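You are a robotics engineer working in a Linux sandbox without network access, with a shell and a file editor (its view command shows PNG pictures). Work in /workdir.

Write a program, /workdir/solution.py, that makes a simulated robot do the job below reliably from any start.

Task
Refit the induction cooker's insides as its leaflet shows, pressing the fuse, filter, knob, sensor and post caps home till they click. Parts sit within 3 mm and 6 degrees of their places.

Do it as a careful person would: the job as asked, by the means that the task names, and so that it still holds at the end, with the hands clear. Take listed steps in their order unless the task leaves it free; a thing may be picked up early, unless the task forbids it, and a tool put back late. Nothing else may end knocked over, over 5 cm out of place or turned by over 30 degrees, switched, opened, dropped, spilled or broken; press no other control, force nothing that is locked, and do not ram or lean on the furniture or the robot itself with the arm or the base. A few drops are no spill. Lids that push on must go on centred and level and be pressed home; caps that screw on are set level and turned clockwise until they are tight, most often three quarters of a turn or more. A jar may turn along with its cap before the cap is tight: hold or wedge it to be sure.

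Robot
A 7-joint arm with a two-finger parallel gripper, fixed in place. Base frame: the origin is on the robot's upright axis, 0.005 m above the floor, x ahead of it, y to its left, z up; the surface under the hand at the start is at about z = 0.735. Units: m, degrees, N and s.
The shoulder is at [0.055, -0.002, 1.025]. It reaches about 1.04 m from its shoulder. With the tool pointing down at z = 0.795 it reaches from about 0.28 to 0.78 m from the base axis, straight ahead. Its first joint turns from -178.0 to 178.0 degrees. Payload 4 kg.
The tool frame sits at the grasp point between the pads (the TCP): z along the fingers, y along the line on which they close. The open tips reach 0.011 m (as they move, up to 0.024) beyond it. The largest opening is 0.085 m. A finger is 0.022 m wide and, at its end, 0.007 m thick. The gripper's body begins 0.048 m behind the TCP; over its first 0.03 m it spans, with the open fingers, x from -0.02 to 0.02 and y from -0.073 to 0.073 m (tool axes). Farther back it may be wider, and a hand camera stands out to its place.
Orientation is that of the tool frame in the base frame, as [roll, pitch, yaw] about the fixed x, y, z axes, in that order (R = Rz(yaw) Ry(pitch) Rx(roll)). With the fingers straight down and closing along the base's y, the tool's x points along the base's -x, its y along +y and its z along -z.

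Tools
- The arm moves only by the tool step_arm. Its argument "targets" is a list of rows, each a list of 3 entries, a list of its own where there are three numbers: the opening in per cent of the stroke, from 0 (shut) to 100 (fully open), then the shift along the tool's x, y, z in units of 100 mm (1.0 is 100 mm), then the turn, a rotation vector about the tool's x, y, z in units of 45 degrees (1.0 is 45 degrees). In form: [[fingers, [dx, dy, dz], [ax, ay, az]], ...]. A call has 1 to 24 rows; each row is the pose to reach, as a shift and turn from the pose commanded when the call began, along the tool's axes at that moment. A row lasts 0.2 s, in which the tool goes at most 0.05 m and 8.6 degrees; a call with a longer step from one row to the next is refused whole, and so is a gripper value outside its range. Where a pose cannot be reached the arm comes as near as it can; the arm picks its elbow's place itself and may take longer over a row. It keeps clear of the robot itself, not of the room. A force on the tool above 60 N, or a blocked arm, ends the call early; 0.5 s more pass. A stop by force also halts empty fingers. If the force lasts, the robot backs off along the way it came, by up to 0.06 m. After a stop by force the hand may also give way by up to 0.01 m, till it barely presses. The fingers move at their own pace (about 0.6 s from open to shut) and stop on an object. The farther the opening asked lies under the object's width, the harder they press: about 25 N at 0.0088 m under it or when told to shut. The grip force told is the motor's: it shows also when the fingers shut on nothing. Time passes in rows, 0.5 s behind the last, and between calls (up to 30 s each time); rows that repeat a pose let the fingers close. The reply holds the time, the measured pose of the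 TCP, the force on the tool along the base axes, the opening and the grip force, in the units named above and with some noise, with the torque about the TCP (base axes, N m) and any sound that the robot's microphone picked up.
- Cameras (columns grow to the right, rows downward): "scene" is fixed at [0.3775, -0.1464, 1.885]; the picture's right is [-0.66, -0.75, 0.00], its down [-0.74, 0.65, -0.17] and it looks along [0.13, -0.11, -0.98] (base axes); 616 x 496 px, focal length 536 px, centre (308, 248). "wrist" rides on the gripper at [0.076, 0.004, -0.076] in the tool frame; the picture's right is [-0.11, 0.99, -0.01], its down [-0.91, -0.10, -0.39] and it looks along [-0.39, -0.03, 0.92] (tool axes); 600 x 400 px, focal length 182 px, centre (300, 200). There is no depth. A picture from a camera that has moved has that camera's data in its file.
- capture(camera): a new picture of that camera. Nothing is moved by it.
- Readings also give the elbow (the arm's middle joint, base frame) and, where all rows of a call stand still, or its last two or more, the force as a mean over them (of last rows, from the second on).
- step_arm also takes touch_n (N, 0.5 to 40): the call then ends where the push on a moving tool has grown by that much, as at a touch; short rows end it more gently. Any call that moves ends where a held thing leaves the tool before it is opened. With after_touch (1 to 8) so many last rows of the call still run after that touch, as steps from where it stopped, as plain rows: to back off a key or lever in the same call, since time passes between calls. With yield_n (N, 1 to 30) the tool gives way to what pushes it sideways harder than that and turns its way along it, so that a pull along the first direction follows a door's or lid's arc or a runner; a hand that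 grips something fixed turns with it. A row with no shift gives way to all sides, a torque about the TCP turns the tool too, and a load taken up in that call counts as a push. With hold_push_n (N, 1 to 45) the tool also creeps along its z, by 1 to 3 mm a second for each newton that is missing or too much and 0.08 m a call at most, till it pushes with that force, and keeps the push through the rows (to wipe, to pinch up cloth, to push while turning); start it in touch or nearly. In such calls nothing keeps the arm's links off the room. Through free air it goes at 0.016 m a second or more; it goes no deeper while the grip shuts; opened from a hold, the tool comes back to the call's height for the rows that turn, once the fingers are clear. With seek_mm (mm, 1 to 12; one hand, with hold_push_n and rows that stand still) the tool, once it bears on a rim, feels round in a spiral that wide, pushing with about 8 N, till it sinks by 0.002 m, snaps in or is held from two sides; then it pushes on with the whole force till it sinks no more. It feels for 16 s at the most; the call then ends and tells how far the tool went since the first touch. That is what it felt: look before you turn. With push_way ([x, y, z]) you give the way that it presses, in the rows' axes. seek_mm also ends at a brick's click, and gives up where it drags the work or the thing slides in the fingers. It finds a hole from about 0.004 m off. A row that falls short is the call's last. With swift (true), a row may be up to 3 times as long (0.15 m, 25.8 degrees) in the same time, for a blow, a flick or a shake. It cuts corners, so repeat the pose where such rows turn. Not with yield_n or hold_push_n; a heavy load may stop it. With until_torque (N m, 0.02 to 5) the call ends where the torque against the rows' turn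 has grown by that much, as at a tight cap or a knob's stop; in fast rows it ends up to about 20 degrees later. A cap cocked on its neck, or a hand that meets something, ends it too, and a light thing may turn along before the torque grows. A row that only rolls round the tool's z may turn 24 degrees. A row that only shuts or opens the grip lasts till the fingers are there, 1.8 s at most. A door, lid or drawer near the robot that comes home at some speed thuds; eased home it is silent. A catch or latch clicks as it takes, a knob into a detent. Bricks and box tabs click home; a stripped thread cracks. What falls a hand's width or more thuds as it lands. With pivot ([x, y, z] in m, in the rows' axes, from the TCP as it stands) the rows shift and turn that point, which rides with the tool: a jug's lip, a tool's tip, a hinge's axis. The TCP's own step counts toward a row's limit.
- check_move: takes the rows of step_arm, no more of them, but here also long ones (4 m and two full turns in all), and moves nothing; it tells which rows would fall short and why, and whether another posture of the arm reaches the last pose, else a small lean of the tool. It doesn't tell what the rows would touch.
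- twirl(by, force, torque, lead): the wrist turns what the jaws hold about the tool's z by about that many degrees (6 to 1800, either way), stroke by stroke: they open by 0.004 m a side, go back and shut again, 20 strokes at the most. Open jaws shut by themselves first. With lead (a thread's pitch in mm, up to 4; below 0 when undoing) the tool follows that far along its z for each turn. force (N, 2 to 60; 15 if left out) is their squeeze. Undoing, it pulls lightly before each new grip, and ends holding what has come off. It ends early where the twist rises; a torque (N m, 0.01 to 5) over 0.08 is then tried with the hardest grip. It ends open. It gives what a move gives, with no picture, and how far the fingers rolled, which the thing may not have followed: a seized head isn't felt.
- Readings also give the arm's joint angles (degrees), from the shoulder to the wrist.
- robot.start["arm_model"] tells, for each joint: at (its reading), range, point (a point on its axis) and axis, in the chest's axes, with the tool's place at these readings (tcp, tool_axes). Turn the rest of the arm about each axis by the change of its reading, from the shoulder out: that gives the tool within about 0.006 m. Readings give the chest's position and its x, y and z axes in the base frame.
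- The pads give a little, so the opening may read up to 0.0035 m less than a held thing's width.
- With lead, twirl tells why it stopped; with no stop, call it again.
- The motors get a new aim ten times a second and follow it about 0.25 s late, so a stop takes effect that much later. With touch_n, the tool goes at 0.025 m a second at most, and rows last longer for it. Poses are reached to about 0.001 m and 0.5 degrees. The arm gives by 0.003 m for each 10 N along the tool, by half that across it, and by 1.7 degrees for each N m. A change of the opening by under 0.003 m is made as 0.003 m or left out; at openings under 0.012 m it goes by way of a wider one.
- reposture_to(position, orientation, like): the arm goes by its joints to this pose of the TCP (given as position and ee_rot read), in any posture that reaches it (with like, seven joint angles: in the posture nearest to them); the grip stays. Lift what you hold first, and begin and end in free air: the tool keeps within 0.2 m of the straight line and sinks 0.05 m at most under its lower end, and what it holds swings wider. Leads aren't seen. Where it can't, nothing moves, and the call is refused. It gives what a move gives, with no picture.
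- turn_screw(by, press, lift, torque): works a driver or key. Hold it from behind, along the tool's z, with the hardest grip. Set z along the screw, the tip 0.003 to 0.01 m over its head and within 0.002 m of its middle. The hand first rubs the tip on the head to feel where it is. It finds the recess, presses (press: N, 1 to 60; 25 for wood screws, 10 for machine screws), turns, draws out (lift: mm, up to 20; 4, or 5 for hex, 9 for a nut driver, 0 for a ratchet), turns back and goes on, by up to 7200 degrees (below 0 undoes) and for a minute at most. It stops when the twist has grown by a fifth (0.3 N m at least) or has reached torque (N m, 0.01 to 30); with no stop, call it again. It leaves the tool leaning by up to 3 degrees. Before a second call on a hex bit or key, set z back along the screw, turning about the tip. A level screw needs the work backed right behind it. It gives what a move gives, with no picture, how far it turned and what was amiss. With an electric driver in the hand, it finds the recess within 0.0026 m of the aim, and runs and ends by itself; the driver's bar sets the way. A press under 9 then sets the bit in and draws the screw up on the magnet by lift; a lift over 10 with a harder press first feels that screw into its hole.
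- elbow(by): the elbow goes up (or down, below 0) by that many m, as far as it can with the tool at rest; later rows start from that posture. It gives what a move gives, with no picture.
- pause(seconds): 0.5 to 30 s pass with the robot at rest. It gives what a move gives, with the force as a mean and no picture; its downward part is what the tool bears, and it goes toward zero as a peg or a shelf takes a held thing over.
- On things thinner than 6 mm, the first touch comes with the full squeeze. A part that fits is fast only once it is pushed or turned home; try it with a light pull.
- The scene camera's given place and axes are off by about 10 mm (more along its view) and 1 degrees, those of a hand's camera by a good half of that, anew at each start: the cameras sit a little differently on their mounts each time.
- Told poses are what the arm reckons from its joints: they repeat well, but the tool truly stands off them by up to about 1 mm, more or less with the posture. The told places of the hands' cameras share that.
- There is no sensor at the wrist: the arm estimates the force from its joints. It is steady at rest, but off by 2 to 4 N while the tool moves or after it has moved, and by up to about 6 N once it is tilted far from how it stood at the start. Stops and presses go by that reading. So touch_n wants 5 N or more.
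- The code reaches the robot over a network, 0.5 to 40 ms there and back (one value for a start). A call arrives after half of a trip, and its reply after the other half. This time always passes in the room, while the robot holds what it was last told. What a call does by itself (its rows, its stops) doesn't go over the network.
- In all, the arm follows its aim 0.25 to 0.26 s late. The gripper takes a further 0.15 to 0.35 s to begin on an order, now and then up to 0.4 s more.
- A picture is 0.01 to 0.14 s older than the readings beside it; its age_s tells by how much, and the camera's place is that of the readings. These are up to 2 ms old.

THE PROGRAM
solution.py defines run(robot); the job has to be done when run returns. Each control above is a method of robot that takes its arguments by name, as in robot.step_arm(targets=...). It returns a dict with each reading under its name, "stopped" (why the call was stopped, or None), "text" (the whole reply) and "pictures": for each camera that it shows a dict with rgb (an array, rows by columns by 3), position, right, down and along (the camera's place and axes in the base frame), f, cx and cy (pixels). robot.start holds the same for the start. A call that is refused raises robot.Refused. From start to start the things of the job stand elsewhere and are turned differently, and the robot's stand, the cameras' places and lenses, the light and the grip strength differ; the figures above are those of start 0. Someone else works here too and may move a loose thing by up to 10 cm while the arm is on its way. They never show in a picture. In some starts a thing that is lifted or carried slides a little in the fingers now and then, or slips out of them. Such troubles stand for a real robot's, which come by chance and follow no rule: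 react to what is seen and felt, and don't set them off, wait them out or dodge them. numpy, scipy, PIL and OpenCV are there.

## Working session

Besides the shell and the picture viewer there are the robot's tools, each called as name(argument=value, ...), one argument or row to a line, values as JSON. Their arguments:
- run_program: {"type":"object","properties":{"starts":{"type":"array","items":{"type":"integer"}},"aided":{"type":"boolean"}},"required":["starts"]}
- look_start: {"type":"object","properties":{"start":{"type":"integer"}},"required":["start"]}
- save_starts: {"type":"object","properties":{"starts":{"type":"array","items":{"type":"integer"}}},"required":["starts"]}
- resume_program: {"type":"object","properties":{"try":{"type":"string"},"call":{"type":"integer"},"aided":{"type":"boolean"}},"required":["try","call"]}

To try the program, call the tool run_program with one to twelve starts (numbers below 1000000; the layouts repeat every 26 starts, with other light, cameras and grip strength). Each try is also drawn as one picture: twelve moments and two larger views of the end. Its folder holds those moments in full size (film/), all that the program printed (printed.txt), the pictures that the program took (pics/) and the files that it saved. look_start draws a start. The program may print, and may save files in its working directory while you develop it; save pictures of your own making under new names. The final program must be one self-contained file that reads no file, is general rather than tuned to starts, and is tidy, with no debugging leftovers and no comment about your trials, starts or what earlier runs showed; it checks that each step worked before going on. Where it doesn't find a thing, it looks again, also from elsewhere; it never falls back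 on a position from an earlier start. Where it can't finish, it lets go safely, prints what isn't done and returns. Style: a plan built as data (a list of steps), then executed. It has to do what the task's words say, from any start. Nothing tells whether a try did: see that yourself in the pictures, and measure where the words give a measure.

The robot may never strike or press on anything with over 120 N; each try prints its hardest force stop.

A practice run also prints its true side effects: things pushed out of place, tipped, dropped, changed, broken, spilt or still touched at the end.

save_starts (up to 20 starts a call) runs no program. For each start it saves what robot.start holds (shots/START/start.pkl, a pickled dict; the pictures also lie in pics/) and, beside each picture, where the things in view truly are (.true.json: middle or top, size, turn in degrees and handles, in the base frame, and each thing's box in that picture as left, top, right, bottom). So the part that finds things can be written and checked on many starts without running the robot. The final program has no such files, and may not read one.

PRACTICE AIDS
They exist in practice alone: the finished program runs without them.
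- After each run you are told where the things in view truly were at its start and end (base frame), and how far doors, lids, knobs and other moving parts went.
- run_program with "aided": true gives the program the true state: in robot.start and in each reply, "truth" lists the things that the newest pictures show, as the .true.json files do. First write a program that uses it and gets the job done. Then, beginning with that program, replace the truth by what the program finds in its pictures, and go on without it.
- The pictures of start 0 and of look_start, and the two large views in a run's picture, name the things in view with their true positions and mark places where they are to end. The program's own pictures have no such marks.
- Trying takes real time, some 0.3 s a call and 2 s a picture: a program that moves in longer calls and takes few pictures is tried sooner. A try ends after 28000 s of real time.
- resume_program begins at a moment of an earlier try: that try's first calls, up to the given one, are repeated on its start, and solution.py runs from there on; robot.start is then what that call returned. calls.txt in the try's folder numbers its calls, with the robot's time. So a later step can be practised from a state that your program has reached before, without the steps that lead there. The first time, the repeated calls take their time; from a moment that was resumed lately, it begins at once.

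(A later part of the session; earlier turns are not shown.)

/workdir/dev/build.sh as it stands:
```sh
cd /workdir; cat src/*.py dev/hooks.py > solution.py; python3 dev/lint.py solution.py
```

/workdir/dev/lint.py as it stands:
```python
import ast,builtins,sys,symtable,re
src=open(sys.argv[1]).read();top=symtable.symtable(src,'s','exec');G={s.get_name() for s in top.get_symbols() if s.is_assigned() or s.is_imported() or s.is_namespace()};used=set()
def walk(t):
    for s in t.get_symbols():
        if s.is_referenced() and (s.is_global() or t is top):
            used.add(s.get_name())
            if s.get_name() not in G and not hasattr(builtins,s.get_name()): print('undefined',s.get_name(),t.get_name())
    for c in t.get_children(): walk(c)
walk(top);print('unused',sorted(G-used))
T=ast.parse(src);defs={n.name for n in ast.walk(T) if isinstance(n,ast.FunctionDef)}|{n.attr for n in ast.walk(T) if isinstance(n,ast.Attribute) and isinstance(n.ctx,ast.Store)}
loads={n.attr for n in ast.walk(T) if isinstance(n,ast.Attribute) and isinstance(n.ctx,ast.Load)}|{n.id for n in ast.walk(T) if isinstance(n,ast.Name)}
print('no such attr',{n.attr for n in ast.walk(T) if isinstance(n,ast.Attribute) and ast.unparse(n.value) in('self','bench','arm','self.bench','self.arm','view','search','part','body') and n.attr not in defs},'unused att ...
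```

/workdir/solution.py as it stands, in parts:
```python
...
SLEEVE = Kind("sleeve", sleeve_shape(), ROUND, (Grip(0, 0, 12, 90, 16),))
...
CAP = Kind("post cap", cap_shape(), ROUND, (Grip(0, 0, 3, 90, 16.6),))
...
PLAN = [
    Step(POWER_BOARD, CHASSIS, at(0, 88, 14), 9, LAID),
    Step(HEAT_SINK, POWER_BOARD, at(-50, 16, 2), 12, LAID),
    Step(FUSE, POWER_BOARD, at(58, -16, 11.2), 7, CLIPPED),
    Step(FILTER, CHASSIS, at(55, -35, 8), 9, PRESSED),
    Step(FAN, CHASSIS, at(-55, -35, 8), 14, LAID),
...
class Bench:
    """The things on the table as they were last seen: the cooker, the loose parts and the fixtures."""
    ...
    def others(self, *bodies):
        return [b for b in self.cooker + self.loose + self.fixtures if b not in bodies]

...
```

run_program(
  starts=[13002,13270,13531,13792,14053,14314,14575,14836,15097,15358,15619,15880],
)

```text
start 13002: the program ran to its end; ended at 781 s after 570 calls; force stops 0; side effects: none; picture: runs/042_start13002/film.png
truly, at the start (base frame, m): cooker chassis middle [0.409, -0.522, 0.779], turned -149.0 degrees; power board middle [0.681, -0.389, 0.763], turned -146.0 degrees; heat sink middle [0.542, -0.353, 0.762], turned -136.0 degrees; cooling fan middle [0.661, -0.154, 0.759], turned 110.0 degrees; display board middle [0.547, -0.211, 0.759], turned -153.0 degrees; induction coil middle [0.285, -0.743, 0.759], turned 127.0 degrees; blue sleeve middle [0.097, -0.59, 0.763], turned -160.0 degrees; blue sleeve middle [0.619, -0.302, 0.763], turned 84.0 degrees; blue sleeve middle [0.118, -0.643, 0.763], turned 155.0 degrees; ceramic fuse middle [0.772, -0.458, 0.762], turned -102.0 degrees; mains filter middle [0.177, -0.5, 0.761], turned -76.0 degrees; red dial knob middle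 [0.189, -0.622, 0.757], turned 174.0 degrees; heat sensor middle [0.368, -0.318, 0.759], turned 8.0 degrees; green post cap middle [0.207, -0.564, 0.757], turned -4.0 degrees; green post cap middle [0.02, -0.637, 0.757], turned 137.0 degrees; green post cap middle [0.678, -0.249, 0.757], turned -94.0 degrees
truly, at the end (base frame, m): cooker chassis middle [0.409, -0.522, 0.779], turned -149.0 degrees; power board middle [0.452, -0.594, 0.777], turned -149.0 degrees; heat sink middle [0.501, -0.583, 0.778], turned -149.0 degrees; cooling fan middle [0.437, -0.466, 0.766], turned 31.0 degrees; display board middle [0.352, -0.424, 0.773], turned -149.0 degrees; induction coil middle [0.407, -0.519, 0.803], turned -149.0 degrees; blue sleeve middle [0.369, -0.454, 0.781], turned -127.0 degrees; blue sleeve middle [0.352, -0.593, 0.781], turned 54.0 degrees; ceramic fuse middle [0.397, -0.609, 0.775], turned -149.0 degrees; mains filter middle [0.346, -0.52, 0.769], turned -149.0 degrees; red dial knob middle [0.314, -0.446, 0.78], turned 101.0 degrees; heat sensor middle [0.414, -0.529, 0.813], turned -11.0 degrees; green post cap middle [0.369, -0.454, 0.807], turned 15.0 degrees; green post cap middle [0.352, -0.592, 0.807], turned 98.0 degrees; green post cap middle [0.498, -0.506, 0.807], turned -62.0 degrees
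All parts are fitted.

start 13270: the program ran to its end; ended at 864 s after 606 calls; force stops 0; side effects: none; picture: runs/042_start13270/film.png
truly, at the start (base frame, m): cooker chassis middle [0.552, -0.47, 0.764], turned -157.0 degrees; power board middle [0.884, -0.257, 0.748], turned 140.0 degrees; heat sink middle [0.762, -0.077, 0.747], turned 161.0 degrees; cooling fan middle [0.664, -0.294, 0.743], turned -92.0 degrees; display board middle [0.6, -0.123, 0.744], turned -128.0 degrees; induction coil middle [0.369, -0.725, 0.743], turned 36.0 degrees; blue sleeve middle [0.344, -0.531, 0.748], turned -83.0 degrees; blue sleeve middle [0.23, -0.577, 0.748], turned 25.0 degrees; blue sleeve middle [0.247, -0.526, 0.748], turned -39.0 degrees; ceramic fuse middle [0.656, -0.171, 0.747], turned 7.0 degrees; mains filter middle [0.385, -0.319, 0.746], turned -140.0 degrees; red dial knob middle [0.612, -0.247, 0.742], turned 128.0 degrees; heat sensor middle [0.167, -0.702, 0.743], turned -146.0 degrees; green post cap middle [0.73, -0.168, 0.742], turned -69.0 degrees; green post cap middle [0.222, -0.506, 0.742], turned -115.0 degrees; green post cap middle [0.2, -0.72, 0.742], turned -105.0 degrees
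truly, at the end (base frame, m): cooker chassis middle [0.552, -0.47, 0.764], turned -157.0 degrees; power board middle [0.587, -0.55, 0.762], turned -157.0 degrees; heat sink middle [0.638, -0.545, 0.763], turned 23.0 degrees; cooling fan middle [0.589, -0.416, 0.751], turned -157.0 degrees; display board middle [0.506, -0.361, 0.758], turned -157.0 degrees; induction coil middle [0.551, -0.467, 0.789], turned -157.0 degrees; blue sleeve middle [0.484, -0.534, 0.766], turned 49.0 degrees; blue sleeve middle [0.52, -0.395, 0.766], turned -12.0 degrees; ceramic fuse middle [0.527, -0.558, 0.76], turned -157.0 degrees; mains filter middle [0.487, -0.459, 0.754], turned -157.0 degrees; red dial knob middle [0.464, -0.379, 0.765], turned -179.0 degrees; heat sensor middle [0.556, -0.479, 0.799], turned -128.0 degrees; green post cap middle [0.484, -0.535, 0.793], turned -31.0 degrees; green post cap middle [0.646, -0.465, 0.793], turned -59.0 degrees; green post cap middle [0.52, -0.395, 0.793], turned -118.0 degrees
All parts are fitted.

start 13531: the program ran to its end; ended at 876 s after 617 calls; force stops 0; side effects: none; picture: runs/042_start13531/film.png
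truly, at the start (base frame, m): cooker chassis middle [0.404, -0.424, 0.759], turned -128.0 degrees; power board middle [0.84, -0.427, 0.744], turned 116.0 degrees; heat sink middle [0.602, -0.212, 0.743], turned -119.0 degrees; cooling fan middle [0.656, -0.075, 0.74], turned 5.0 degrees; display board middle [0.449, -0.16, 0.74], turned -141.0 degrees; induction coil middle [0.291, -0.643, 0.74], turned -145.0 degrees; blue sleeve middle [0.237, -0.344, 0.744], turned -100.0 degrees; blue sleeve middle [0.362, -0.219, 0.744], turned 146.0 degrees; blue sleeve middle [0.021, -0.722, 0.744], turned 44.0 degrees; ceramic fuse middle [0.665, -0.294, 0.743], turned 106.0 degrees; mains filter middle [0.591, -0.346, 0.742], turned -140.0 degrees; red dial knob middle [0.667, -0.411, 0.738], turned 0.0 degrees; heat sensor middle [0.088, -0.625, 0.74], turned 2.0 degrees; green post cap middle [0.029, -0.559, 0.738], turned 33.0 degrees; green post cap middle [0.152, -0.407, 0.738], turned -169.0 degrees; green post cap middle [0.11, -0.518, 0.738], turned 45.0 degrees
truly, at the end (base frame, m): cooker chassis middle [0.404, -0.424, 0.759], turned -128.0 degrees; power board middle [0.47, -0.474, 0.757], turned -128.0 degrees; heat sink middle [0.51, -0.446, 0.759], turned 52.0 degrees; cooling fan middle [0.41, -0.362, 0.747], turned -38.0 degrees; display board middle [0.317, -0.357, 0.753], turned -128.0 degrees; induction coil middle [0.401, -0.422, 0.783], turned -128.0 degrees; blue sleeve middle [0.378, -0.509, 0.761], turned -89.0 degrees; blue sleeve middle [0.344, -0.377, 0.761], turned 89.0 degrees; ceramic fuse middle [0.425, -0.508, 0.755], turned 52.0 degrees; mains filter middle [0.346, -0.445, 0.75], turned 52.0 degrees; red dial knob middle [0.291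, -0.39, 0.76], turned -115.0 degrees; heat sensor middle [0.411, -0.429, 0.793], turned 43.0 degrees; green post cap middle [0.344, -0.377, 0.787], turned 67.0 degrees; green post cap middle [0.48, -0.377, 0.787], turned -64.0 degrees; green post cap middle [0.378, -0.509, 0.787], turned 17.0 degrees
Mishap: the post cap does not lie as it was seen.
All parts are fitted.

start 13792: the program ran to its end; ended at 1141 s after 760 calls; force stops 0; side effects: none; picture: runs/042_start13792/film.png
truly, at the start (base frame, m): cooker chassis middle [0.441, -0.421, 0.763], turned -124.0 degrees; power board middle [0.762, -0.303, 0.746], turned -146.0 degrees; heat sink middle [0.659, -0.25, 0.744], turned 46.0 degrees; cooling fan middle [0.711, -0.098, 0.741], turned 127.0 degrees; display board middle [0.453, -0.128, 0.741], turned -141.0 degrees; induction coil middle [0.26, -0.778, 0.741], turned -166.0 degrees; blue sleeve middle [0.514, -0.626, 0.746], turned -26.0 degrees; blue sleeve middle [0.228, -0.542, 0.746], turned -71.0 degrees; blue sleeve middle [0.209, -0.574, 0.746], turned -106.0 degrees; ceramic fuse middle [0.562, -0.227, 0.745], turned -143.0 degrees; mains filter middle [0.126, -0.685, 0.744], turned 138.0 degrees; red dial knob middle [0.491, -0.259, 0.739], turned 31.0 degrees; heat sensor middle [0.067, -0.651, 0.741], turned -99.0 degrees; green post cap middle [0.128, -0.606, 0.739], turned -130.0 degrees; green post cap middle [0.245, -0.36, 0.739], turned -127.0 degrees; green post cap middle [0.549, -0.126, 0.739], turned 47.0 degrees
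truly, at the end (base frame, m): cooker chassis middle [0.441, -0.421, 0.763], turned -124.0 degrees; power board middle [0.518, -0.474, 0.761], turned -124.0 degrees; heat sink middle [0.563, -0.44, 0.762], turned -124.0 degrees; cooling fan middle [0.444, -0.351, 0.749], turned -34.0 degrees; display board middle [0.338, -0.351, 0.756], turned -124.0 degrees; induction coil middle [0.437, -0.42, 0.79], turned -124.0 degrees; blue sleeve middle [0.416, -0.519, 0.765], turned -21.0 degrees; blue sleeve middle [0.368, -0.372, 0.765], turned -84.0 degrees; ceramic fuse middle [0.469, -0.516, 0.758], turned 56.0 degrees; mains filter middle [0.376, -0.449, 0.753], turned 56.0 degrees; red dial knob middle [0.31, -0.39, 0.764], turned -122.0 degrees; heat sensor middle [0.449, -0.428, 0.801], turned -64.0 degrees; green post cap middle [0.523, -0.363, 0.794], turned -29.0 degrees; green post cap middle [0.417, -0.519, 0.794], turned -164.0 degrees; green post cap middle [0.369, -0.372, 0.794], turned 14.0 degrees
Mishap: the power board has slid in the fingers.
Mishap: the power board does not lie as it was seen.
Mishap: the arm was stopped on its way (stopped in row 4: the held thing left the tool; the commanded pose is now the measured one).
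All parts are fitted.

start 14053: the program ran to its end; ended at 806 s after 596 calls; force stops 0; side effects: none; picture: runs/042_start14053/film.png
truly, at the start (base frame, m): cooker chassis middle [0.475, -0.442, 0.775], turned -133.0 degrees; power board middle [0.657, -0.297, 0.76], turned -121.0 degrees; heat sink middle [0.562, -0.239, 0.758], turned -126.0 degrees; cooling fan middle [0.512, -0.146, 0.755], turned -101.0 degrees; display board middle [0.401, -0.174, 0.756], turned -122.0 degrees; induction coil middle [0.235, -0.797, 0.755], turned -52.0 degrees; blue sleeve middle [0.359, -0.292, 0.76], turned -163.0 degrees; blue sleeve middle [0.18, -0.547, 0.76], turned -18.0 degrees; blue sleeve middle [0.334, -0.588, 0.76], turned -169.0 degrees; ceramic fuse middle [0.121, -0.547, 0.759], turned 148.0 degrees; mains filter middle [0.26, -0.364, 0.758], turned -180.0 degrees; red dial knob middle [0.546, 0.009, 0.754], turned -163.0 degrees; heat sensor middle [0.18, -0.447, 0.755], turned 17.0 degrees; green post cap middle [0.093, -0.62, 0.754], turned 3.0 degrees; green post cap middle [0.628, -0.175, 0.754], turned -32.0 degrees; green post cap middle [0.215, -0.619, 0.754], turned 109.0 degrees
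truly, at the end (base frame, m): cooker chassis middle [0.475, -0.441, 0.775], turned -133.0 degrees; power board middle [0.535, -0.498, 0.773], turned -133.0 degrees; heat sink middle [0.579, -0.474, 0.774], turned -134.0 degrees; cooling fan middle [0.486, -0.381, 0.763], turned -133.0 degrees; display board middle [0.393, -0.365, 0.769], turned -134.0 degrees; induction coil middle [0.472, -0.439, 0.799], turned -133.0 degrees; blue sleeve middle [0.418, -0.389, 0.777], turned -174.0 degrees; blue sleeve middle [0.441, -0.524, 0.777], turned -159.0 degrees; ceramic fuse middle [0.487, -0.528, 0.771], turned 47.0 degrees; mains filter middle [0.414, -0.457, 0.766], turned 47.0 degrees; red dial knob middle [0.364, -0.396, 0.776], turned 67.0 degrees; heat sensor middle [0.481, -0.447, 0.808], turned 49.0 degrees; green post cap middle [0.555, -0.402, 0.803], turned 119.0 degrees; green post cap middle [0.418, -0.388, 0.803], turned -60.0 degrees; green post cap middle [0.44, -0.524, 0.803], turned 71.0 degrees; fuse rest middle [0.121, -0.547, 0.753], turned -31.0 degrees
All parts are fitted.

start 14314: the program ran to its end; ended at 1911 s after 991 calls; force stops 0; side effects: none; picture: runs/042_start14314/film.png
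truly, at the start (base frame, m): cooker chassis middle [0.475, -0.413, 0.766], turned -137.0 degrees; power board middle [0.788, -0.347, 0.751], turned 113.0 degrees; heat sink middle [0.606, -0.287, 0.749], turned 27.0 degrees; cooling fan middle [0.672, -0.178, 0.746], turned -108.0 degrees; display board middle [0.505, -0.135, 0.746], turned -109.0 degrees; induction coil middle [0.259, -0.671, 0.746], turned -122.0 degrees; blue sleeve middle [0.124, -0.546, 0.751], turned 154.0 degrees; blue sleeve middle [0.395, -0.716, 0.751], turned -51.0 degrees; blue sleeve middle [0.545, -0.227, 0.751], turned 67.0 degrees; ceramic fuse middle [0.371, -0.229, 0.75], turned -23.0 degrees; mains filter middle [0.294, -0.311, 0.749], turned 30.0 degrees; red dial knob middle [0.62, -0.086, 0.744], turned -26.0 degrees; heat sensor middle [0.278, -0.495, 0.746], turned -7.0 degrees; green post cap middle [0.133, -0.481, 0.744], turned -173.0 degrees; green post cap middle [0.077, -0.597, 0.744], turned -36.0 degrees; green post cap middle [0.2, -0.556, 0.744], turned -161.0 degrees
truly, at the end (base frame, m): cooker chassis middle [0.475, -0.413, 0.766], turned -137.0 degrees; power board middle [0.494, -0.489, 0.768], turned -125.0 degrees; heat sink middle [0.535, -0.458, 0.764], turned 55.0 degrees; cooling fan middle [0.672, -0.178, 0.746], turned -108.0 degrees; display board middle [0.505, -0.135, 0.746], turned -109.0 degrees; induction coil middle [0.259, -0.671, 0.746], turned -122.0 degrees; blue sleeve middle [0.124, -0.546, 0.751], turned 154.0 degrees; blue sleeve middle [0.395, -0.716, 0.751], turned -51.0 degrees; blue sleeve middle [0.545, -0.227, 0.751], turned 67.0 degrees; ceramic fuse middle [0.58, -0.16, 0.742], turned 165.0 degrees; mains filter middle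 [0.294, -0.311, 0.749], turned 30.0 degrees; red dial knob middle [0.62, -0.086, 0.744], turned -26.0 degrees; heat sensor middle [0.278, -0.495, 0.746], turned -7.0 degrees; green post cap middle [0.133, -0.481, 0.744], turned -173.0 degrees; green post cap middle [0.077, -0.597, 0.744], turned -36.0 degrees; green post cap middle [0.2, -0.556, 0.744], turned -161.0 degrees
Mishap: the fuse does not sit in its place.
Mishap: the fuse does not go into its seat.
Mishap: something is in the way.
Mishap: the fuse did not click.
Mishap: the fuse is not where it was seen.
Mishap: something is in the way.
Mishap: something is in the way.
Mishap: something is in the way.
Mishap: something is in the way.
Mishap: something is in the way.
Mishap: something is in the way.
Mishap: something is in the way.
Stopped, as the fuse could not be fitted. Not done: fuse, filter, fan, display board, knob, sleeve, sleeve, sleeve, coil, heat sensor, post cap, post cap, post cap.

start 14575: the program ran to its end; ended at 918 s after 649 calls; force stops 0; side effects: none; picture: runs/042_start14575/film.png
truly, at the start (base frame, m): cooker chassis middle [0.426, -0.539, 0.78], turned -151.0 degrees; power board middle [0.662, -0.422, 0.763], turned -164.0 degrees; heat sink middle [0.638, -0.335, 0.762], turned 9.0 degrees; cooling fan middle [0.717, -0.292, 0.758], turned 20.0 degrees; display board middle [0.449, -0.246, 0.758], turned -130.0 degrees; induction coil middle [0.206, -0.759, 0.758], turned -128.0 degrees; blue sleeve middle [0.088, -0.677, 0.763], turned -63.0 degrees; blue sleeve middle [0.246, -0.433, 0.763], turned -65.0 degrees; blue sleeve middle [-0.025, -0.669, 0.763], turned -82.0 degrees; ceramic fuse middle [0.658, -0.187, 0.762], turned -146.0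 degrees; mains filter middle [0.165, -0.63, 0.761], turned -19.0 degrees; red dial knob middle [0.314, -0.376, 0.756], turned 13.0 degrees; heat sensor middle [0.498, -0.324, 0.758], turned 39.0 degrees; green post cap middle [0.082, -0.601, 0.756], turned -137.0 degrees; green post cap middle [0.124, -0.543, 0.756], turned 5.0 degrees; green post cap middle [0.042, -0.666, 0.756], turned -114.0 degrees
truly, at the end (base frame, m): cooker chassis middle [0.426, -0.539, 0.78], turned -150.0 degrees; power board middle [0.472, -0.619, 0.778], turned -151.0 degrees; heat sink middle [0.526, -0.608, 0.779], turned 30.0 degrees; cooling fan middle [0.459, -0.479, 0.766], turned -61.0 degrees; display board middle [0.365, -0.433, 0.773], turned -151.0 degrees; induction coil middle [0.425, -0.536, 0.806], turned -151.0 degrees; blue sleeve middle [0.363, -0.614, 0.782], turned -62.0 degrees; blue sleeve middle [0.384, -0.465, 0.782], turned -38.0 degrees; ceramic fuse middle [0.41, -0.634, 0.775], turned 29.0 degrees; mains filter middle [0.358, -0.535, 0.77], turned -151.0 degrees; red dial knob middle [0.324, -0.456, 0.781], turned 102.0 degrees; heat sensor middle [0.431, -0.548, 0.817], turned 39.0 degrees; green post cap middle [0.363, -0.614, 0.81], turned -164.0 degrees; green post cap middle [0.524, -0.524, 0.81], turned 73.0 degrees; green post cap middle [0.385, -0.465, 0.81], turned -79.0 degrees
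Mishap: the heat sensor is not where it was seen.
Mishap: the heat sensor does not lie as it was seen.
All parts are fitted.

start 14836: the program ran to its end; ended at 839 s after 620 calls; force stops 0; side effects: none; picture: runs/042_start14836/film.png
truly, at the start (base frame, m): cooker chassis middle [0.376, -0.448, 0.774], turned -127.0 degrees; power board middle [0.588, -0.299, 0.758], turned -28.0 degrees; heat sink middle [0.617, -0.204, 0.757], turned -176.0 degrees; cooling fan middle [0.578, -0.04, 0.753], turned -34.0 degrees; display board middle [0.436, -0.219, 0.754], turned -143.0 degrees; induction coil middle [0.262, -0.664, 0.753], turned -142.0 degrees; blue sleeve middle [0.127, -0.489, 0.758], turned 41.0 degrees; blue sleeve middle [0.174, -0.584, 0.758], turned 92.0 degrees; blue sleeve middle [0.248, -0.314, 0.758], turned -4.0 degrees; ceramic fuse middle [0.639, -0.129, 0.757], turned 162.0 degrees; mains filter middle [0.075, -0.575, 0.756], turned -173.0 degrees; red dial knob middle [0.15, -0.543, 0.752], turned -128.0 degrees; heat sensor middle [0.206, -0.535, 0.753], turned -115.0 degrees; green post cap middle [0.161, -0.751, 0.752], turned 42.0 degrees; green post cap middle [0.681, -0.194, 0.752], turned -46.0 degrees; green post cap middle [0.318, -0.235, 0.752], turned 112.0 degrees
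truly, at the end (base frame, m): cooker chassis middle [0.376, -0.448, 0.774], turned -127.0 degrees; power board middle [0.445, -0.499, 0.772], turned -127.0 degrees; heat sink middle [0.487, -0.47, 0.773], turned 53.0 degrees; cooling fan middle [0.381, -0.385, 0.761], turned -37.0 degrees; display board middle [0.284, -0.379, 0.768], turned -127.0 degrees; induction coil middle [0.374, -0.446, 0.799], turned -127.0 degrees; blue sleeve middle [0.312, -0.4, 0.776], turned 48.0 degrees; blue sleeve middle [0.35, -0.537, 0.776], turned 98.0 degrees; ceramic fuse middle [0.399, -0.535, 0.77], turned 53.0 degrees; mains filter middle [0.316, -0.47, 0.764], turned -127.0 degrees; red dial knob middle [0.258, -0.414, 0.775], turned -170.0 degrees; heat sensor middle [0.384, -0.454, 0.808], turned -93.0 degrees; green post cap middle [0.313, -0.4, 0.802], turned 74.0 degrees; green post cap middle [0.454, -0.398, 0.802], turned 2.0 degrees; green post cap middle [0.35, -0.536, 0.802], turned 66.0 degrees
Mishap: the heat sink does not lie as it was seen.
All parts are fitted.

start 15097: the program ran to its end; ended at 839 s after 605 calls; force stops 0; side effects: none; picture: runs/042_start15097/film.png
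truly, at the start (base frame, m): cooker chassis middle [0.358, -0.509, 0.764], turned -127.0 degrees; power board middle [0.702, -0.341, 0.748], turned 39.0 degrees; heat sink middle [0.634, -0.254, 0.747], turned 49.0 degrees; cooling fan middle [0.576, -0.194, 0.743], turned -117.0 degrees; display board middle [0.474, -0.193, 0.744], turned -136.0 degrees; induction coil middle [0.242, -0.816, 0.743], turned -76.0 degrees; blue sleeve middle [0.09, -0.526, 0.748], turned 145.0 degrees; blue sleeve middle [-0.007, -0.652, 0.748], turned -134.0 degrees; blue sleeve middle [0.211, -0.399, 0.748], turned 35.0 degrees; ceramic fuse middle [0.607, -0.103, 0.747], turned 113.0 degrees; mains filter middle [0.71, -0.219, 0.746], turned 17.0 degrees; red dial knob middle [0.53, -0.297, 0.742], turned -163.0 degrees; heat sensor middle [0.048, -0.616, 0.743], turned -110.0 degrees; green post cap middle [0.193, -0.651, 0.742], turned 50.0 degrees; green post cap middle [0.039, -0.658, 0.742], turned 46.0 degrees; green post cap middle [0.144, -0.545, 0.742], turned -31.0 degrees
truly, at the end (base frame, m): cooker chassis middle [0.357, -0.507, 0.764], turned -127.0 degrees; power board middle [0.427, -0.559, 0.762], turned -127.0 degrees; heat sink middle [0.469, -0.529, 0.763], turned -127.0 degrees; cooling fan middle [0.362, -0.443, 0.751], turned -127.0 degrees; display board middle [0.264, -0.438, 0.758], turned -126.0 degrees; induction coil middle [0.355, -0.504, 0.789], turned -127.0 degrees; blue sleeve middle [0.292, -0.459, 0.766], turned -109.0 degrees; blue sleeve middle [0.331, -0.596, 0.766], turned 42.0 degrees; ceramic fuse middle [0.38, -0.596, 0.76], turned 53.0 degrees; mains filter middle [0.297, -0.53, 0.754], turned -126.0 degrees; red dial knob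 middle [0.238, -0.474, 0.765], turned 104.0 degrees; heat sensor middle [0.365, -0.512, 0.799], turned -73.0 degrees; green post cap middle [0.331, -0.596, 0.793], turned 41.0 degrees; green post cap middle [0.292, -0.459, 0.793], turned 88.0 degrees; green post cap middle [0.435, -0.457, 0.793], turned 71.0 degrees
All parts are fitted.

start 15358: the program ran to its end; ended at 835 s after 597 calls; force stops 0; side effects: none; picture: runs/042_start15358/film.png
truly, at the start (base frame, m): cooker chassis middle [0.555, -0.166, 0.766], turned -103.0 degrees; power board middle [0.711, 0.164, 0.749], turned -82.0 degrees; heat sink middle [0.591, 0.036, 0.747], turned -94.0 degrees; cooling fan middle [0.582, 0.254, 0.744], turned 80.0 degrees; display board middle [0.406, 0.116, 0.744], turned -96.0 degrees; induction coil middle [0.57, -0.43, 0.744], turned -95.0 degrees; blue sleeve middle [0.382, -0.441, 0.749], turned 170.0 degrees; blue sleeve middle [0.437, -0.398, 0.749], turned 1.0 degrees; blue sleeve middle [0.383, -0.072, 0.749], turned 56.0 degrees; ceramic fuse middle [0.492, 0.036, 0.748], turned 71.0 degrees; mains filter middle [0.496, 0.174, 0.747], turned -38.0 degrees; red dial knob middle [0.58, 0.18, 0.742], turned -34.0 degrees; heat sensor middle [0.364, -0.216, 0.744], turned -55.0 degrees; green post cap middle [0.405, -0.598, 0.742], turned -155.0 degrees; green post cap middle [0.394, -0.376, 0.742], turned -37.0 degrees; green post cap middle [0.355, -0.483, 0.742], turned -72.0 degrees
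truly, at the end (base frame, m): cooker chassis middle [0.555, -0.166, 0.766], turned -103.0 degrees; power board middle [0.646, -0.187, 0.764], turned -103.0 degrees; heat sink middle [0.674, -0.139, 0.765], turned -103.0 degrees; cooling fan middle [0.533, -0.101, 0.752], turned 77.0 degrees; display board middle [0.435, -0.137, 0.759], turned -103.0 degrees; induction coil middle [0.551, -0.165, 0.792], turned -103.0 degrees; blue sleeve middle [0.472, -0.146, 0.768], turned -159.0 degrees; blue sleeve middle [0.568, -0.264, 0.768], turned 14.0 degrees; ceramic fuse middle [0.615, -0.242, 0.761], turned -103.0 degrees; mains filter middle [0.506, -0.214, 0.755], turned -103.0 degrees; red dial knob middle [0.424, -0.184, 0.767], turned -152.0 degrees; heat sensor middle [0.565, -0.168, 0.803], turned -40.0 degrees; green post cap middle [0.472, -0.147, 0.796], turned -108.0 degrees; green post cap middle [0.61, -0.084, 0.796], turned 54.0 degrees; green post cap middle [0.568, -0.264, 0.796], turned -86.0 degrees
Mishap: the fan does not lie as it was seen.
All parts are fitted.

start 15619: the program ran to its end; ended at 1023 s after 715 calls; force stops 0; side effects: none; picture: runs/042_start15619/film.png
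truly, at the start (base frame, m): cooker chassis middle [0.433, -0.395, 0.762], turned -149.0 degrees; power board middle [0.748, -0.262, 0.746], turned -158.0 degrees; heat sink middle [0.666, -0.177, 0.745], turned -171.0 degrees; cooling fan middle [0.685, -0.03, 0.742], turned 60.0 degrees; display board middle [0.497, -0.12, 0.742], turned -127.0 degrees; induction coil middle [0.321, -0.757, 0.742], turned 130.0 degrees; blue sleeve middle [0.499, -0.587, 0.746], turned -31.0 degrees; blue sleeve middle [0.207, -0.402, 0.746], turned -14.0 degrees; blue sleeve middle [0.013, -0.604, 0.746], turned -155.0 degrees; ceramic fuse middle [0.584, -0.202, 0.745], turned 70.0 degrees; mains filter middle [0.52, -0.205, 0.745], turned 36.0 degrees; red dial knob middle [0.22, -0.456, 0.74], turned -91.0 degrees; heat sensor middle [0.291, -0.48, 0.742], turned -90.0 degrees; green post cap middle [0.591, -0.124, 0.74], turned -74.0 degrees; green post cap middle [0.237, -0.487, 0.74], turned -155.0 degrees; green post cap middle [0.125, -0.492, 0.74], turned 35.0 degrees
truly, at the end (base frame, m): cooker chassis middle [0.433, -0.395, 0.762], turned -149.0 degrees; power board middle [0.476, -0.467, 0.76], turned -149.0 degrees; heat sink middle [0.525, -0.455, 0.761], turned -149.0 degrees; cooling fan middle [0.46, -0.339, 0.749], turned 31.0 degrees; display board middle [0.375, -0.3, 0.756], turned -149.0 degrees; induction coil middle [0.431, -0.392, 0.785], turned -149.0 degrees; blue sleeve middle [0.378, -0.465, 0.764], turned -26.0 degrees; blue sleeve middle [0.393, -0.329, 0.764], turned 15.0 degrees; ceramic fuse middle [0.421, -0.482, 0.757], turned 31.0 degrees; mains filter middle [0.371, -0.394, 0.752], turned 31.0 degrees; red dial knob middle [0.338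, -0.322, 0.762], turned 6.0 degrees; heat sensor middle [0.437, -0.403, 0.795], turned -73.0 degrees; green post cap middle [0.378, -0.465, 0.789], turned 170.0 degrees; green post cap middle [0.393, -0.329, 0.789], turned -135.0 degrees; green post cap middle [0.521, -0.378, 0.789], turned 140.0 degrees
Mishap: the arm was stopped on its way (stopped in row 22: the held thing left the tool; the commanded pose is now the measured one).
All parts are fitted.

start 15880: the program ran to its end; ended at 831 s after 601 calls; force stops 0; side effects: none; picture: runs/042_start15880/film.png
truly, at the start (base frame, m): cooker chassis middle [0.369, -0.482, 0.777], turned -123.0 degrees; power board middle [0.6, -0.332, 0.76], turned -129.0 degrees; heat sink middle [0.467, -0.226, 0.759], turned -154.0 degrees; cooling fan middle [0.581, -0.128, 0.755], turned 174.0 degrees; display board middle [0.375, -0.22, 0.756], turned -134.0 degrees; induction coil middle [0.181, -0.751, 0.755], turned -37.0 degrees; blue sleeve middle [0.188, -0.57, 0.761], turned 163.0 degrees; blue sleeve middle [0.251, -0.656, 0.761], turned 158.0 degrees; blue sleeve middle [0.281, -0.285, 0.761], turned -162.0 degrees; ceramic fuse middle [0.06, -0.608, 0.759], turned -95.0 degrees; mains filter middle [0.132, -0.432, 0.759], turned 170.0 degrees; red dial knob middle [0.617, -0.487, 0.754], turned 64.0 degrees; heat sensor middle [0.566, -0.246, 0.755], turned 68.0 degrees; green post cap middle [0.014, -0.655, 0.754], turned -79.0 degrees; green post cap middle [0.081, -0.474, 0.754], turned 54.0 degrees; green post cap middle [-0.011, -0.582, 0.754], turned 86.0 degrees
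truly, at the end (base frame, m): cooker chassis middle [0.369, -0.482, 0.777], turned -123.0 degrees; power board middle [0.445, -0.531, 0.775], turned -123.0 degrees; heat sink middle [0.487, -0.496, 0.776], turned 57.0 degrees; cooling fan middle [0.369, -0.414, 0.764], turned 147.0 degrees; display board middle [0.267, -0.416, 0.77], turned -123.0 degrees; induction coil middle [0.366, -0.48, 0.803], turned -123.0 degrees; blue sleeve middle [0.298, -0.436, 0.779], turned -179.0 degrees; blue sleeve middle [0.447, -0.423, 0.779], turned -157.0 degrees; blue sleeve middle [0.348, -0.577, 0.779], turned -54.0 degrees; ceramic fuse middle [0.399, -0.572, 0.773], turned -123.0 degrees; mains filter middle [0.308, -0.51, 0.767], turned 57.0 degrees; red dial knob middle [0.242, -0.455, 0.778], turned 8.0 degrees; heat sensor middle [0.377, -0.487, 0.813], turned 32.0 degrees; green post cap middle [0.299, -0.437, 0.807], turned -37.0 degrees; green post cap middle [0.447, -0.424, 0.807], turned 21.0 degrees; green post cap middle [0.348, -0.577, 0.807], turned 94.0 degrees
All parts are fitted.
```

View /workdir/runs/042_start14314/film.png

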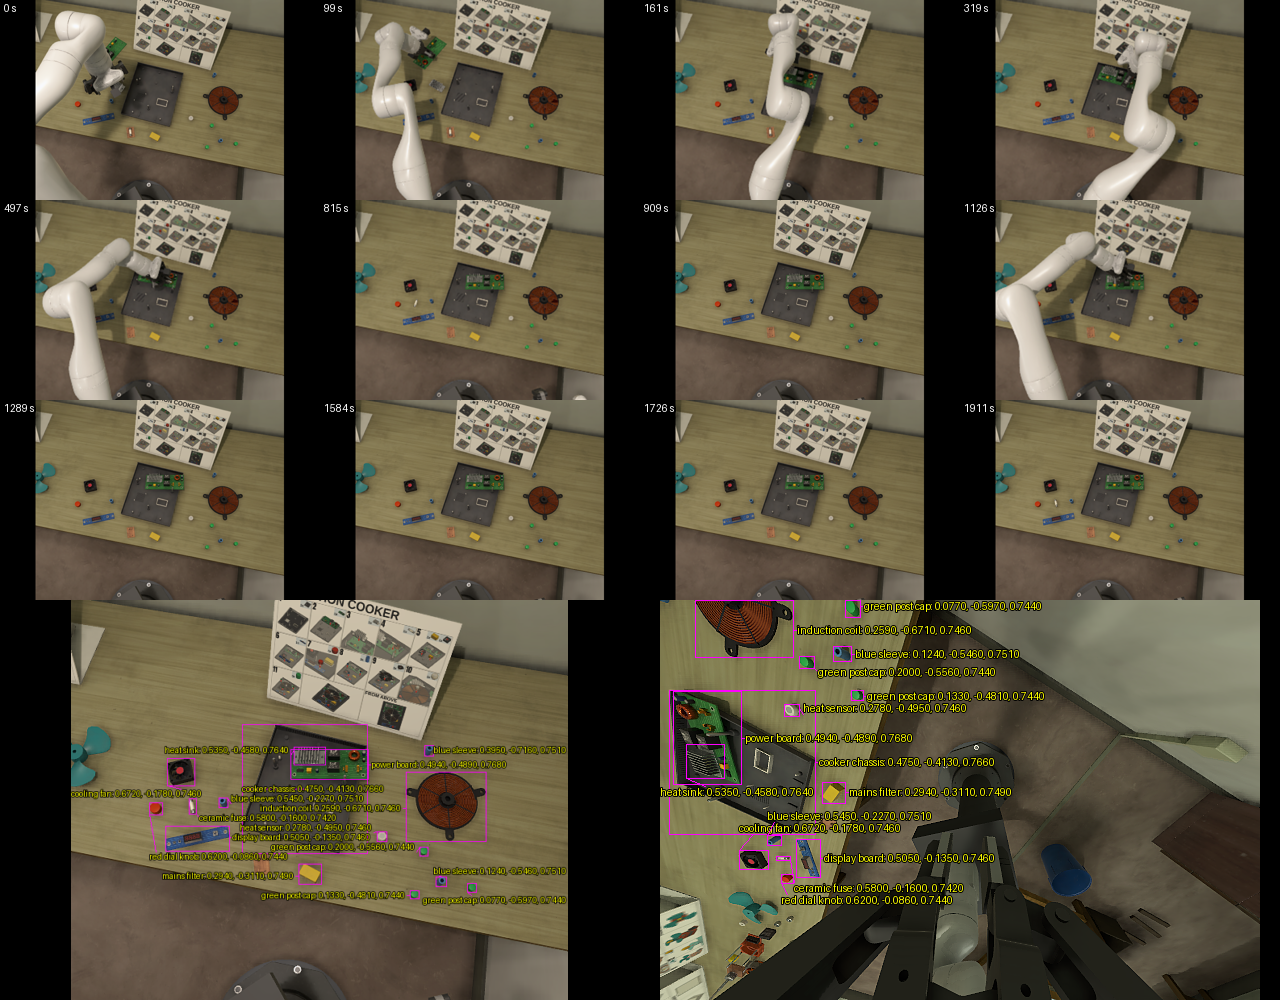

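```bash
cd /workdir/runs/042_start14314 && ls; ls pics | grep png | head -60 | tr '\n' ' '; echo; sed -n 90,150p calls.txt | cut -c1-170
```

```text
calls.txt
film
film.png
pics
printed.txt
solution.py
000_scene.png 000_wrist.png 004_scene.png 009_wrist.png 012_wrist.png 016_wrist.png 020_wrist.png 023_wrist.png 027_wrist.png 031_scene.png 038_wrist.png 042_wrist.png 045_wrist.png 049_wrist.png 052_wrist.png 060_wrist.png 064_wrist.png 073_wrist.png 079_wrist.png 083_wrist.png 086_wrist.png 089_wrist.png 093_wrist.png 098_wrist.png 1001_wrist.png 1004_wrist.png 1007_wrist.png 1011_wrist.png 1014_wrist.png 1017_wrist.png 1020_wrist.png 1025_wrist.png 102_wrist.png 1033_scene.png 111_wrist.png 117_wrist.png 120_wrist.png 124_wrist.png 127_wrist.png 130_wrist.png 136_wrist.png 139_wrist.png 150_wrist.png 161_wrist.png 172_wrist.png 183_wrist.png 195_wrist.png 200_wrist.png 203_wrist.png 207_wrist.png 211_wrist.png 214_wrist.png 217_wrist.png 222_wrist.png 226_wrist.png 229_wrist.png 233_wrist.png 236_wrist.png 241_wrist.png 244_wrist.png 
90 173.0 s step_arm
91 174.1 s pause
92 174.1 s capture
93 175.3 s pause
94 176.2 s step_arm
95 180.2 s step_arm
96 181.2 s pause
97 181.2 s capture
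98 188.3 s step_arm
99 189.4 s pause
100 189.4 s capture
101 190.5 s step_arm
102 191.6 s pause
103 191.6 s capture
104 193.5 s step_arm
105 194.6 s pause
106 194.6 s capture
107 195.9 s step_arm
108 197.0 s pause
109 197.0 s capture
110 198.3 s step_arm
111 199.8 s step_arm
112 203.9 s step_arm
113 204.9 s pause
114 204.9 s capture
115 207.3 s step_arm
116 208.4 s pause
117 208.4 s capture
118 209.4 s step_arm
119 210.5 s pause
120 213.0 s step_arm
121 214.0 s pause
122 215.9 s step_arm
123 217.9 s step_arm
124 219.6 s step_arm
125 220.7 s step_arm
126 221.8 s pause
127 221.8 s capture
128 223.0 s step_arm
129 224.0 s pause
130 227.2 s step_arm
131 228.3 s pause
132 230.2 s step_arm
133 232.1 s step_arm
134 234.0 s step_arm
135 235.2 s step_arm
136 236.2 s pause
137 236.2 s capture
138 237.7 s step_arm
139 238.7 s pause
140 241.8 s step_arm
141 242.8 s pause
142 244.7 s step_arm
143 246.6 s step_arm
144 248.3 s step_arm
145 249.7 s step_arm
146 250.7 s pause
147 250.7 s capture
148 252.2 s step_arm
149 253.2 s pause
150 255.9 s step_arm
```

```bash
cd /workdir && sh dev/build.sh && cat >> solution.py <<'E'
del PLAN[4:]
ATTEMPTS = 4
_missing = Bench.missing
COUNTS = {SLEEVE.name: 3, CAP.name: 3}
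Bench.missing = lambda self, kind: COUNTS.get(kind.name, 1) - sum(b.kind is kind for b in self.others())
E
cat > dev/short.py <<'E'
del PLAN[3:]
ATTEMPTS = 4
COUNTS = {SLEEVE.name: 3, CAP.name: 3}
Bench.missing = lambda self, kind: COUNTS.get(kind.name, 1) - sum(b.kind is kind for b in self.others())
E
sh dev/build.sh; cat dev/short.py >> solution.py
python3 - <<'E'
import cv2,numpy as np
d='/workdir/runs/042_start14314/pics/'
ims=[]
for n in (130,139,150,161,172,183,195,200):
    im=cv2.imread(d+'%03d_wrist.png'%n)[170:370,190:440]
    im=cv2.resize((255*(im/255)**.7).astype(np.uint8),None,fx=1.6,fy=1.6,interpolation=cv2.INTER_CUBIC); cv2.putText(im,str(n),(5,20),0,.6,(0,255,255),2); ims.append(im)
cv2.imwrite('/workdir/v/a.png',np.vstack([np.hstack(ims[:4]),np.hstack(ims[4:])]))
E
```

```text
unused ['NAMES']
no such attr set() unused attr {'__getattr__'}
unused ['NAMES']
no such attr set() unused attr {'__getattr__'}
```

View /workdir/v/a.png

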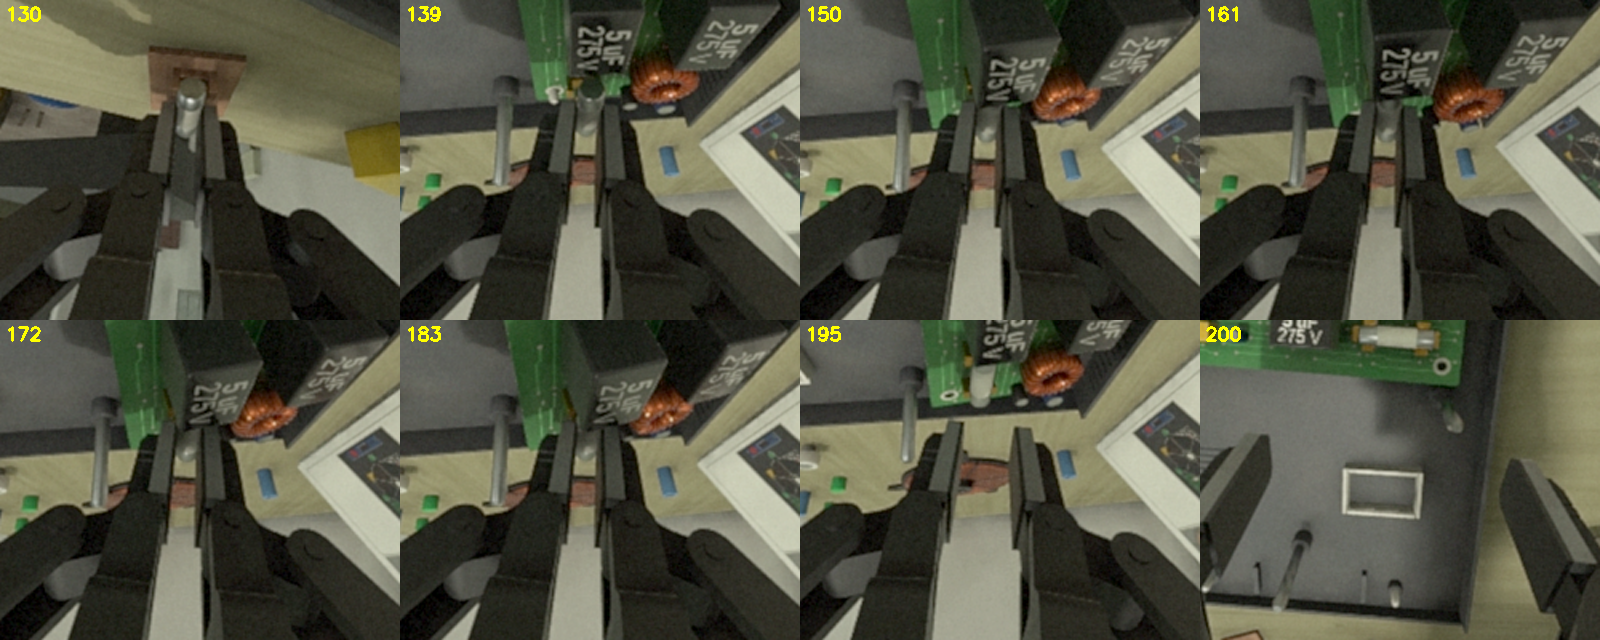

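run_program(
  starts=[14314],
  aided=true,
)

```text
start 14314: the program ran to its end; ended at 223 s after 131 calls; force stops 0; side effects: none; picture: runs/043_start14314/film.png
truly, at the start (base frame, m): cooker chassis middle [0.475, -0.413, 0.766], turned -137.0 degrees; power board middle [0.788, -0.347, 0.751], turned 113.0 degrees; heat sink middle [0.606, -0.287, 0.749], turned 27.0 degrees; cooling fan middle [0.672, -0.178, 0.746], turned -108.0 degrees; display board middle [0.505, -0.135, 0.746], turned -109.0 degrees; induction coil middle [0.259, -0.671, 0.746], turned -122.0 degrees; blue sleeve middle [0.124, -0.546, 0.751], turned 154.0 degrees; blue sleeve middle [0.395, -0.716, 0.751], turned -51.0 degrees; blue sleeve middle [0.545, -0.227, 0.751], turned 67.0 degrees; ceramic fuse middle [0.371, -0.229, 0.75], turned -23.0 degrees; mains filter middle [0.294, -0.311, 0.749], turned 30.0 degrees; red dial knob middle [0.62, -0.086, 0.744], turned -26.0 degrees; heat sensor middle [0.278, -0.495, 0.746], turned -7.0 degrees; green post cap middle [0.133, -0.481, 0.744], turned -173.0 degrees; green post cap middle [0.077, -0.597, 0.744], turned -36.0 degrees; green post cap middle [0.2, -0.556, 0.744], turned -161.0 degrees
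truly, at the end (base frame, m): cooker chassis middle [0.475, -0.413, 0.766], turned -137.0 degrees; power board middle [0.532, -0.476, 0.764], turned -137.0 degrees; heat sink middle [0.579, -0.455, 0.765], turned 43.0 degrees; cooling fan middle [0.672, -0.178, 0.746], turned -108.0 degrees; display board middle [0.505, -0.135, 0.746], turned -109.0 degrees; induction coil middle [0.259, -0.671, 0.746], turned -122.0 degrees; blue sleeve middle [0.124, -0.546, 0.751], turned 154.0 degrees; blue sleeve middle [0.395, -0.716, 0.751], turned -51.0 degrees; blue sleeve middle [0.545, -0.227, 0.751], turned 67.0 degrees; ceramic fuse middle [0.48, -0.503, 0.762], turned 42.0 degrees; mains filter middle [0.294, -0.311, 0.749], turned 30.0 degrees; red dial knob middle [0.62, -0.086, 0.744], turned -26.0 degrees; heat sensor middle [0.278, -0.495, 0.746], turned -7.0 degrees; green post cap middle [0.133, -0.481, 0.744], turned -173.0 degrees; green post cap middle [0.077, -0.597, 0.744], turned -36.0 degrees; green post cap middle [0.2, -0.556, 0.744], turned -161.0 degrees
All parts are fitted.
```

```bash
cd /workdir && awk '/===== fuse/{p=1} p' runs/043_start14314/log.txt | cut -c1-190; cat > solution.py <<'E'
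def run(robot):
    s = robot.start
    print(s.get("text"))
    print([(o['name'], o['centre'], o.get('tilt'), o.get('yaw')) for o in (robot.capture(camera="wrist").get('truth') or []) if 'fuse' in o['name'] or 'power' in o['name']])
E
```

```text
[92 29] ===== fuse
[97 29] inspect [1.22 0.74 0.48] [ 0.93 -0.46 -4.06] [ 0. -0.  1.] 
[97 34] hold 124.606 18 ((np.float64(9.299542722382048), np.float64(19.29954272238205), 30), array([-36.24, 392.52, 773.39,  13.75,  -7.13,  29.14]))
[100 34] track [ 371.43 -229.41  750.14] 0.590
[103 34] track [ 371.48 -229.52  750.14] 0.591
[106 34] track [ 371.72 -229.5   750.13] 0.533
[107 34] width 9.300 9.300
[114 34] held 0.754 0.150 0.524 0.515 9.300 (array([ 0.1 , -0.04,  0.39]), 10)
[114 34] cooker [-0.03  0.06 -0.18] -0.090 0.532
[117 34] held -0.281 1.071 0.496 0.515 9.300 (array([-0.08,  0.33, -0.46]), 10)
[117 34] cooker [ 0.1  -0.03  0.09] 0.041 0.526
[120 34]    >> step_arm {'touch_n': 8} stopped in row 12:  {}
[121 34] lowered [-0.01  0.35  3.1 ] 0.600
[122 34]    >> step_arm {'hold_push_n': 16} None {'heard': 'snap'}
[122 34] pressed 16 [ 481.5 -495.3  784.9] [ 1.7 -0.4 16. ]
[127 34] cooker [-0.41 -0.25  0.03] -0.004 0.514
[127 35] seated [-0.41 -0.25  0.2 ] 1.754 0.860 0.748 0.733
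```

resume_program(
  try="042_start14314",
  call=123,
  aided=true,
)

```text
start 14314: the program ran to its end; ended at 218 s after 1 calls; force stops 0; side effects: wc fuse is still touched; picture: runs/044_start14314/film.png
truly, at the start (base frame, m): cooker chassis middle [0.475, -0.413, 0.766], turned -137.0 degrees; power board middle [0.788, -0.347, 0.751], turned 113.0 degrees; heat sink middle [0.606, -0.287, 0.749], turned 27.0 degrees; cooling fan middle [0.672, -0.178, 0.746], turned -108.0 degrees; display board middle [0.505, -0.135, 0.746], turned -109.0 degrees; induction coil middle [0.259, -0.671, 0.746], turned -122.0 degrees; blue sleeve middle [0.124, -0.546, 0.751], turned 154.0 degrees; blue sleeve middle [0.395, -0.716, 0.751], turned -51.0 degrees; blue sleeve middle [0.545, -0.227, 0.751], turned 67.0 degrees; ceramic fuse middle [0.371, -0.229, 0.75], turned -23.0 degrees; mains filter middle [0.294, -0.311, 0.749], turned 30.0 degrees; red dial knob middle [0.62, -0.086, 0.744], turned -26.0 degrees; heat sensor middle [0.278, -0.495, 0.746], turned -7.0 degrees; green post cap middle [0.133, -0.481, 0.744], turned -173.0 degrees; green post cap middle [0.077, -0.597, 0.744], turned -36.0 degrees; green post cap middle [0.2, -0.556, 0.744], turned -161.0 degrees
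truly, at the end (base frame, m): cooker chassis middle [0.475, -0.413, 0.766], turned -137.0 degrees; power board middle [0.533, -0.476, 0.764], turned -137.0 degrees; heat sink middle [0.578, -0.455, 0.765], turned 43.0 degrees; cooling fan middle [0.672, -0.178, 0.746], turned -108.0 degrees; display board middle [0.505, -0.135, 0.746], turned -109.0 degrees; induction coil middle [0.259, -0.671, 0.746], turned -122.0 degrees; blue sleeve middle [0.124, -0.546, 0.751], turned 154.0 degrees; blue sleeve middle [0.395, -0.716, 0.751], turned -51.0 degrees; ceramic fuse middle [0.48, -0.504, 0.764], turned 43.0 degrees; mains filter middle [0.294, -0.311, 0.749], turned 30.0 degrees; red dial knob middle [0.62, -0.086, 0.744], turned -26.0 degrees; heat sensor middle [0.278, -0.495, 0.746], turned -7.0 degrees; green post cap middle [0.133, -0.481, 0.744], turned -173.0 degrees; green post cap middle [0.077, -0.597, 0.744], turned -36.0 degrees; green post cap middle [0.2, -0.556, 0.744], turned -161.0 degrees; cooker leaflet middle [0.646, -0.661, 0.866], turned -140.0 degrees
time_s: 217.9
position: [0.4816, -0.4956, 0.7865]
ee_rot: [166.3, 29.6, 35.8]
wrist_force: [-1.2, -0.6, 27.2]
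mean force: [-1.01, -0.81, 24.84]
moment: [-0.06, -0.06, 0.14]
gripper_width: 0.0093
finger_force: 39.3
joint angles: [-43.5, 60.9, -17.9, 68.1, 56.4, 62.6, 42.3]
elbow: [0.3219, -0.257, 1.2311]
joints allow a turn about the tool's z of: [280.0, -140.0]
chest position: [-0.0004, 0.0004, 1.0247]
chest axes: [[1.0, 0.0, 0.0005], [0.0, 1.0, -0.0005], [-0.0005, 0.0005, 1.0]]
[('power board', [0.533, -0.476, 0.764], 0, -137.0), ('ceramic fuse', [0.48, -0.504, 0.764], 14, 43.0)]
```

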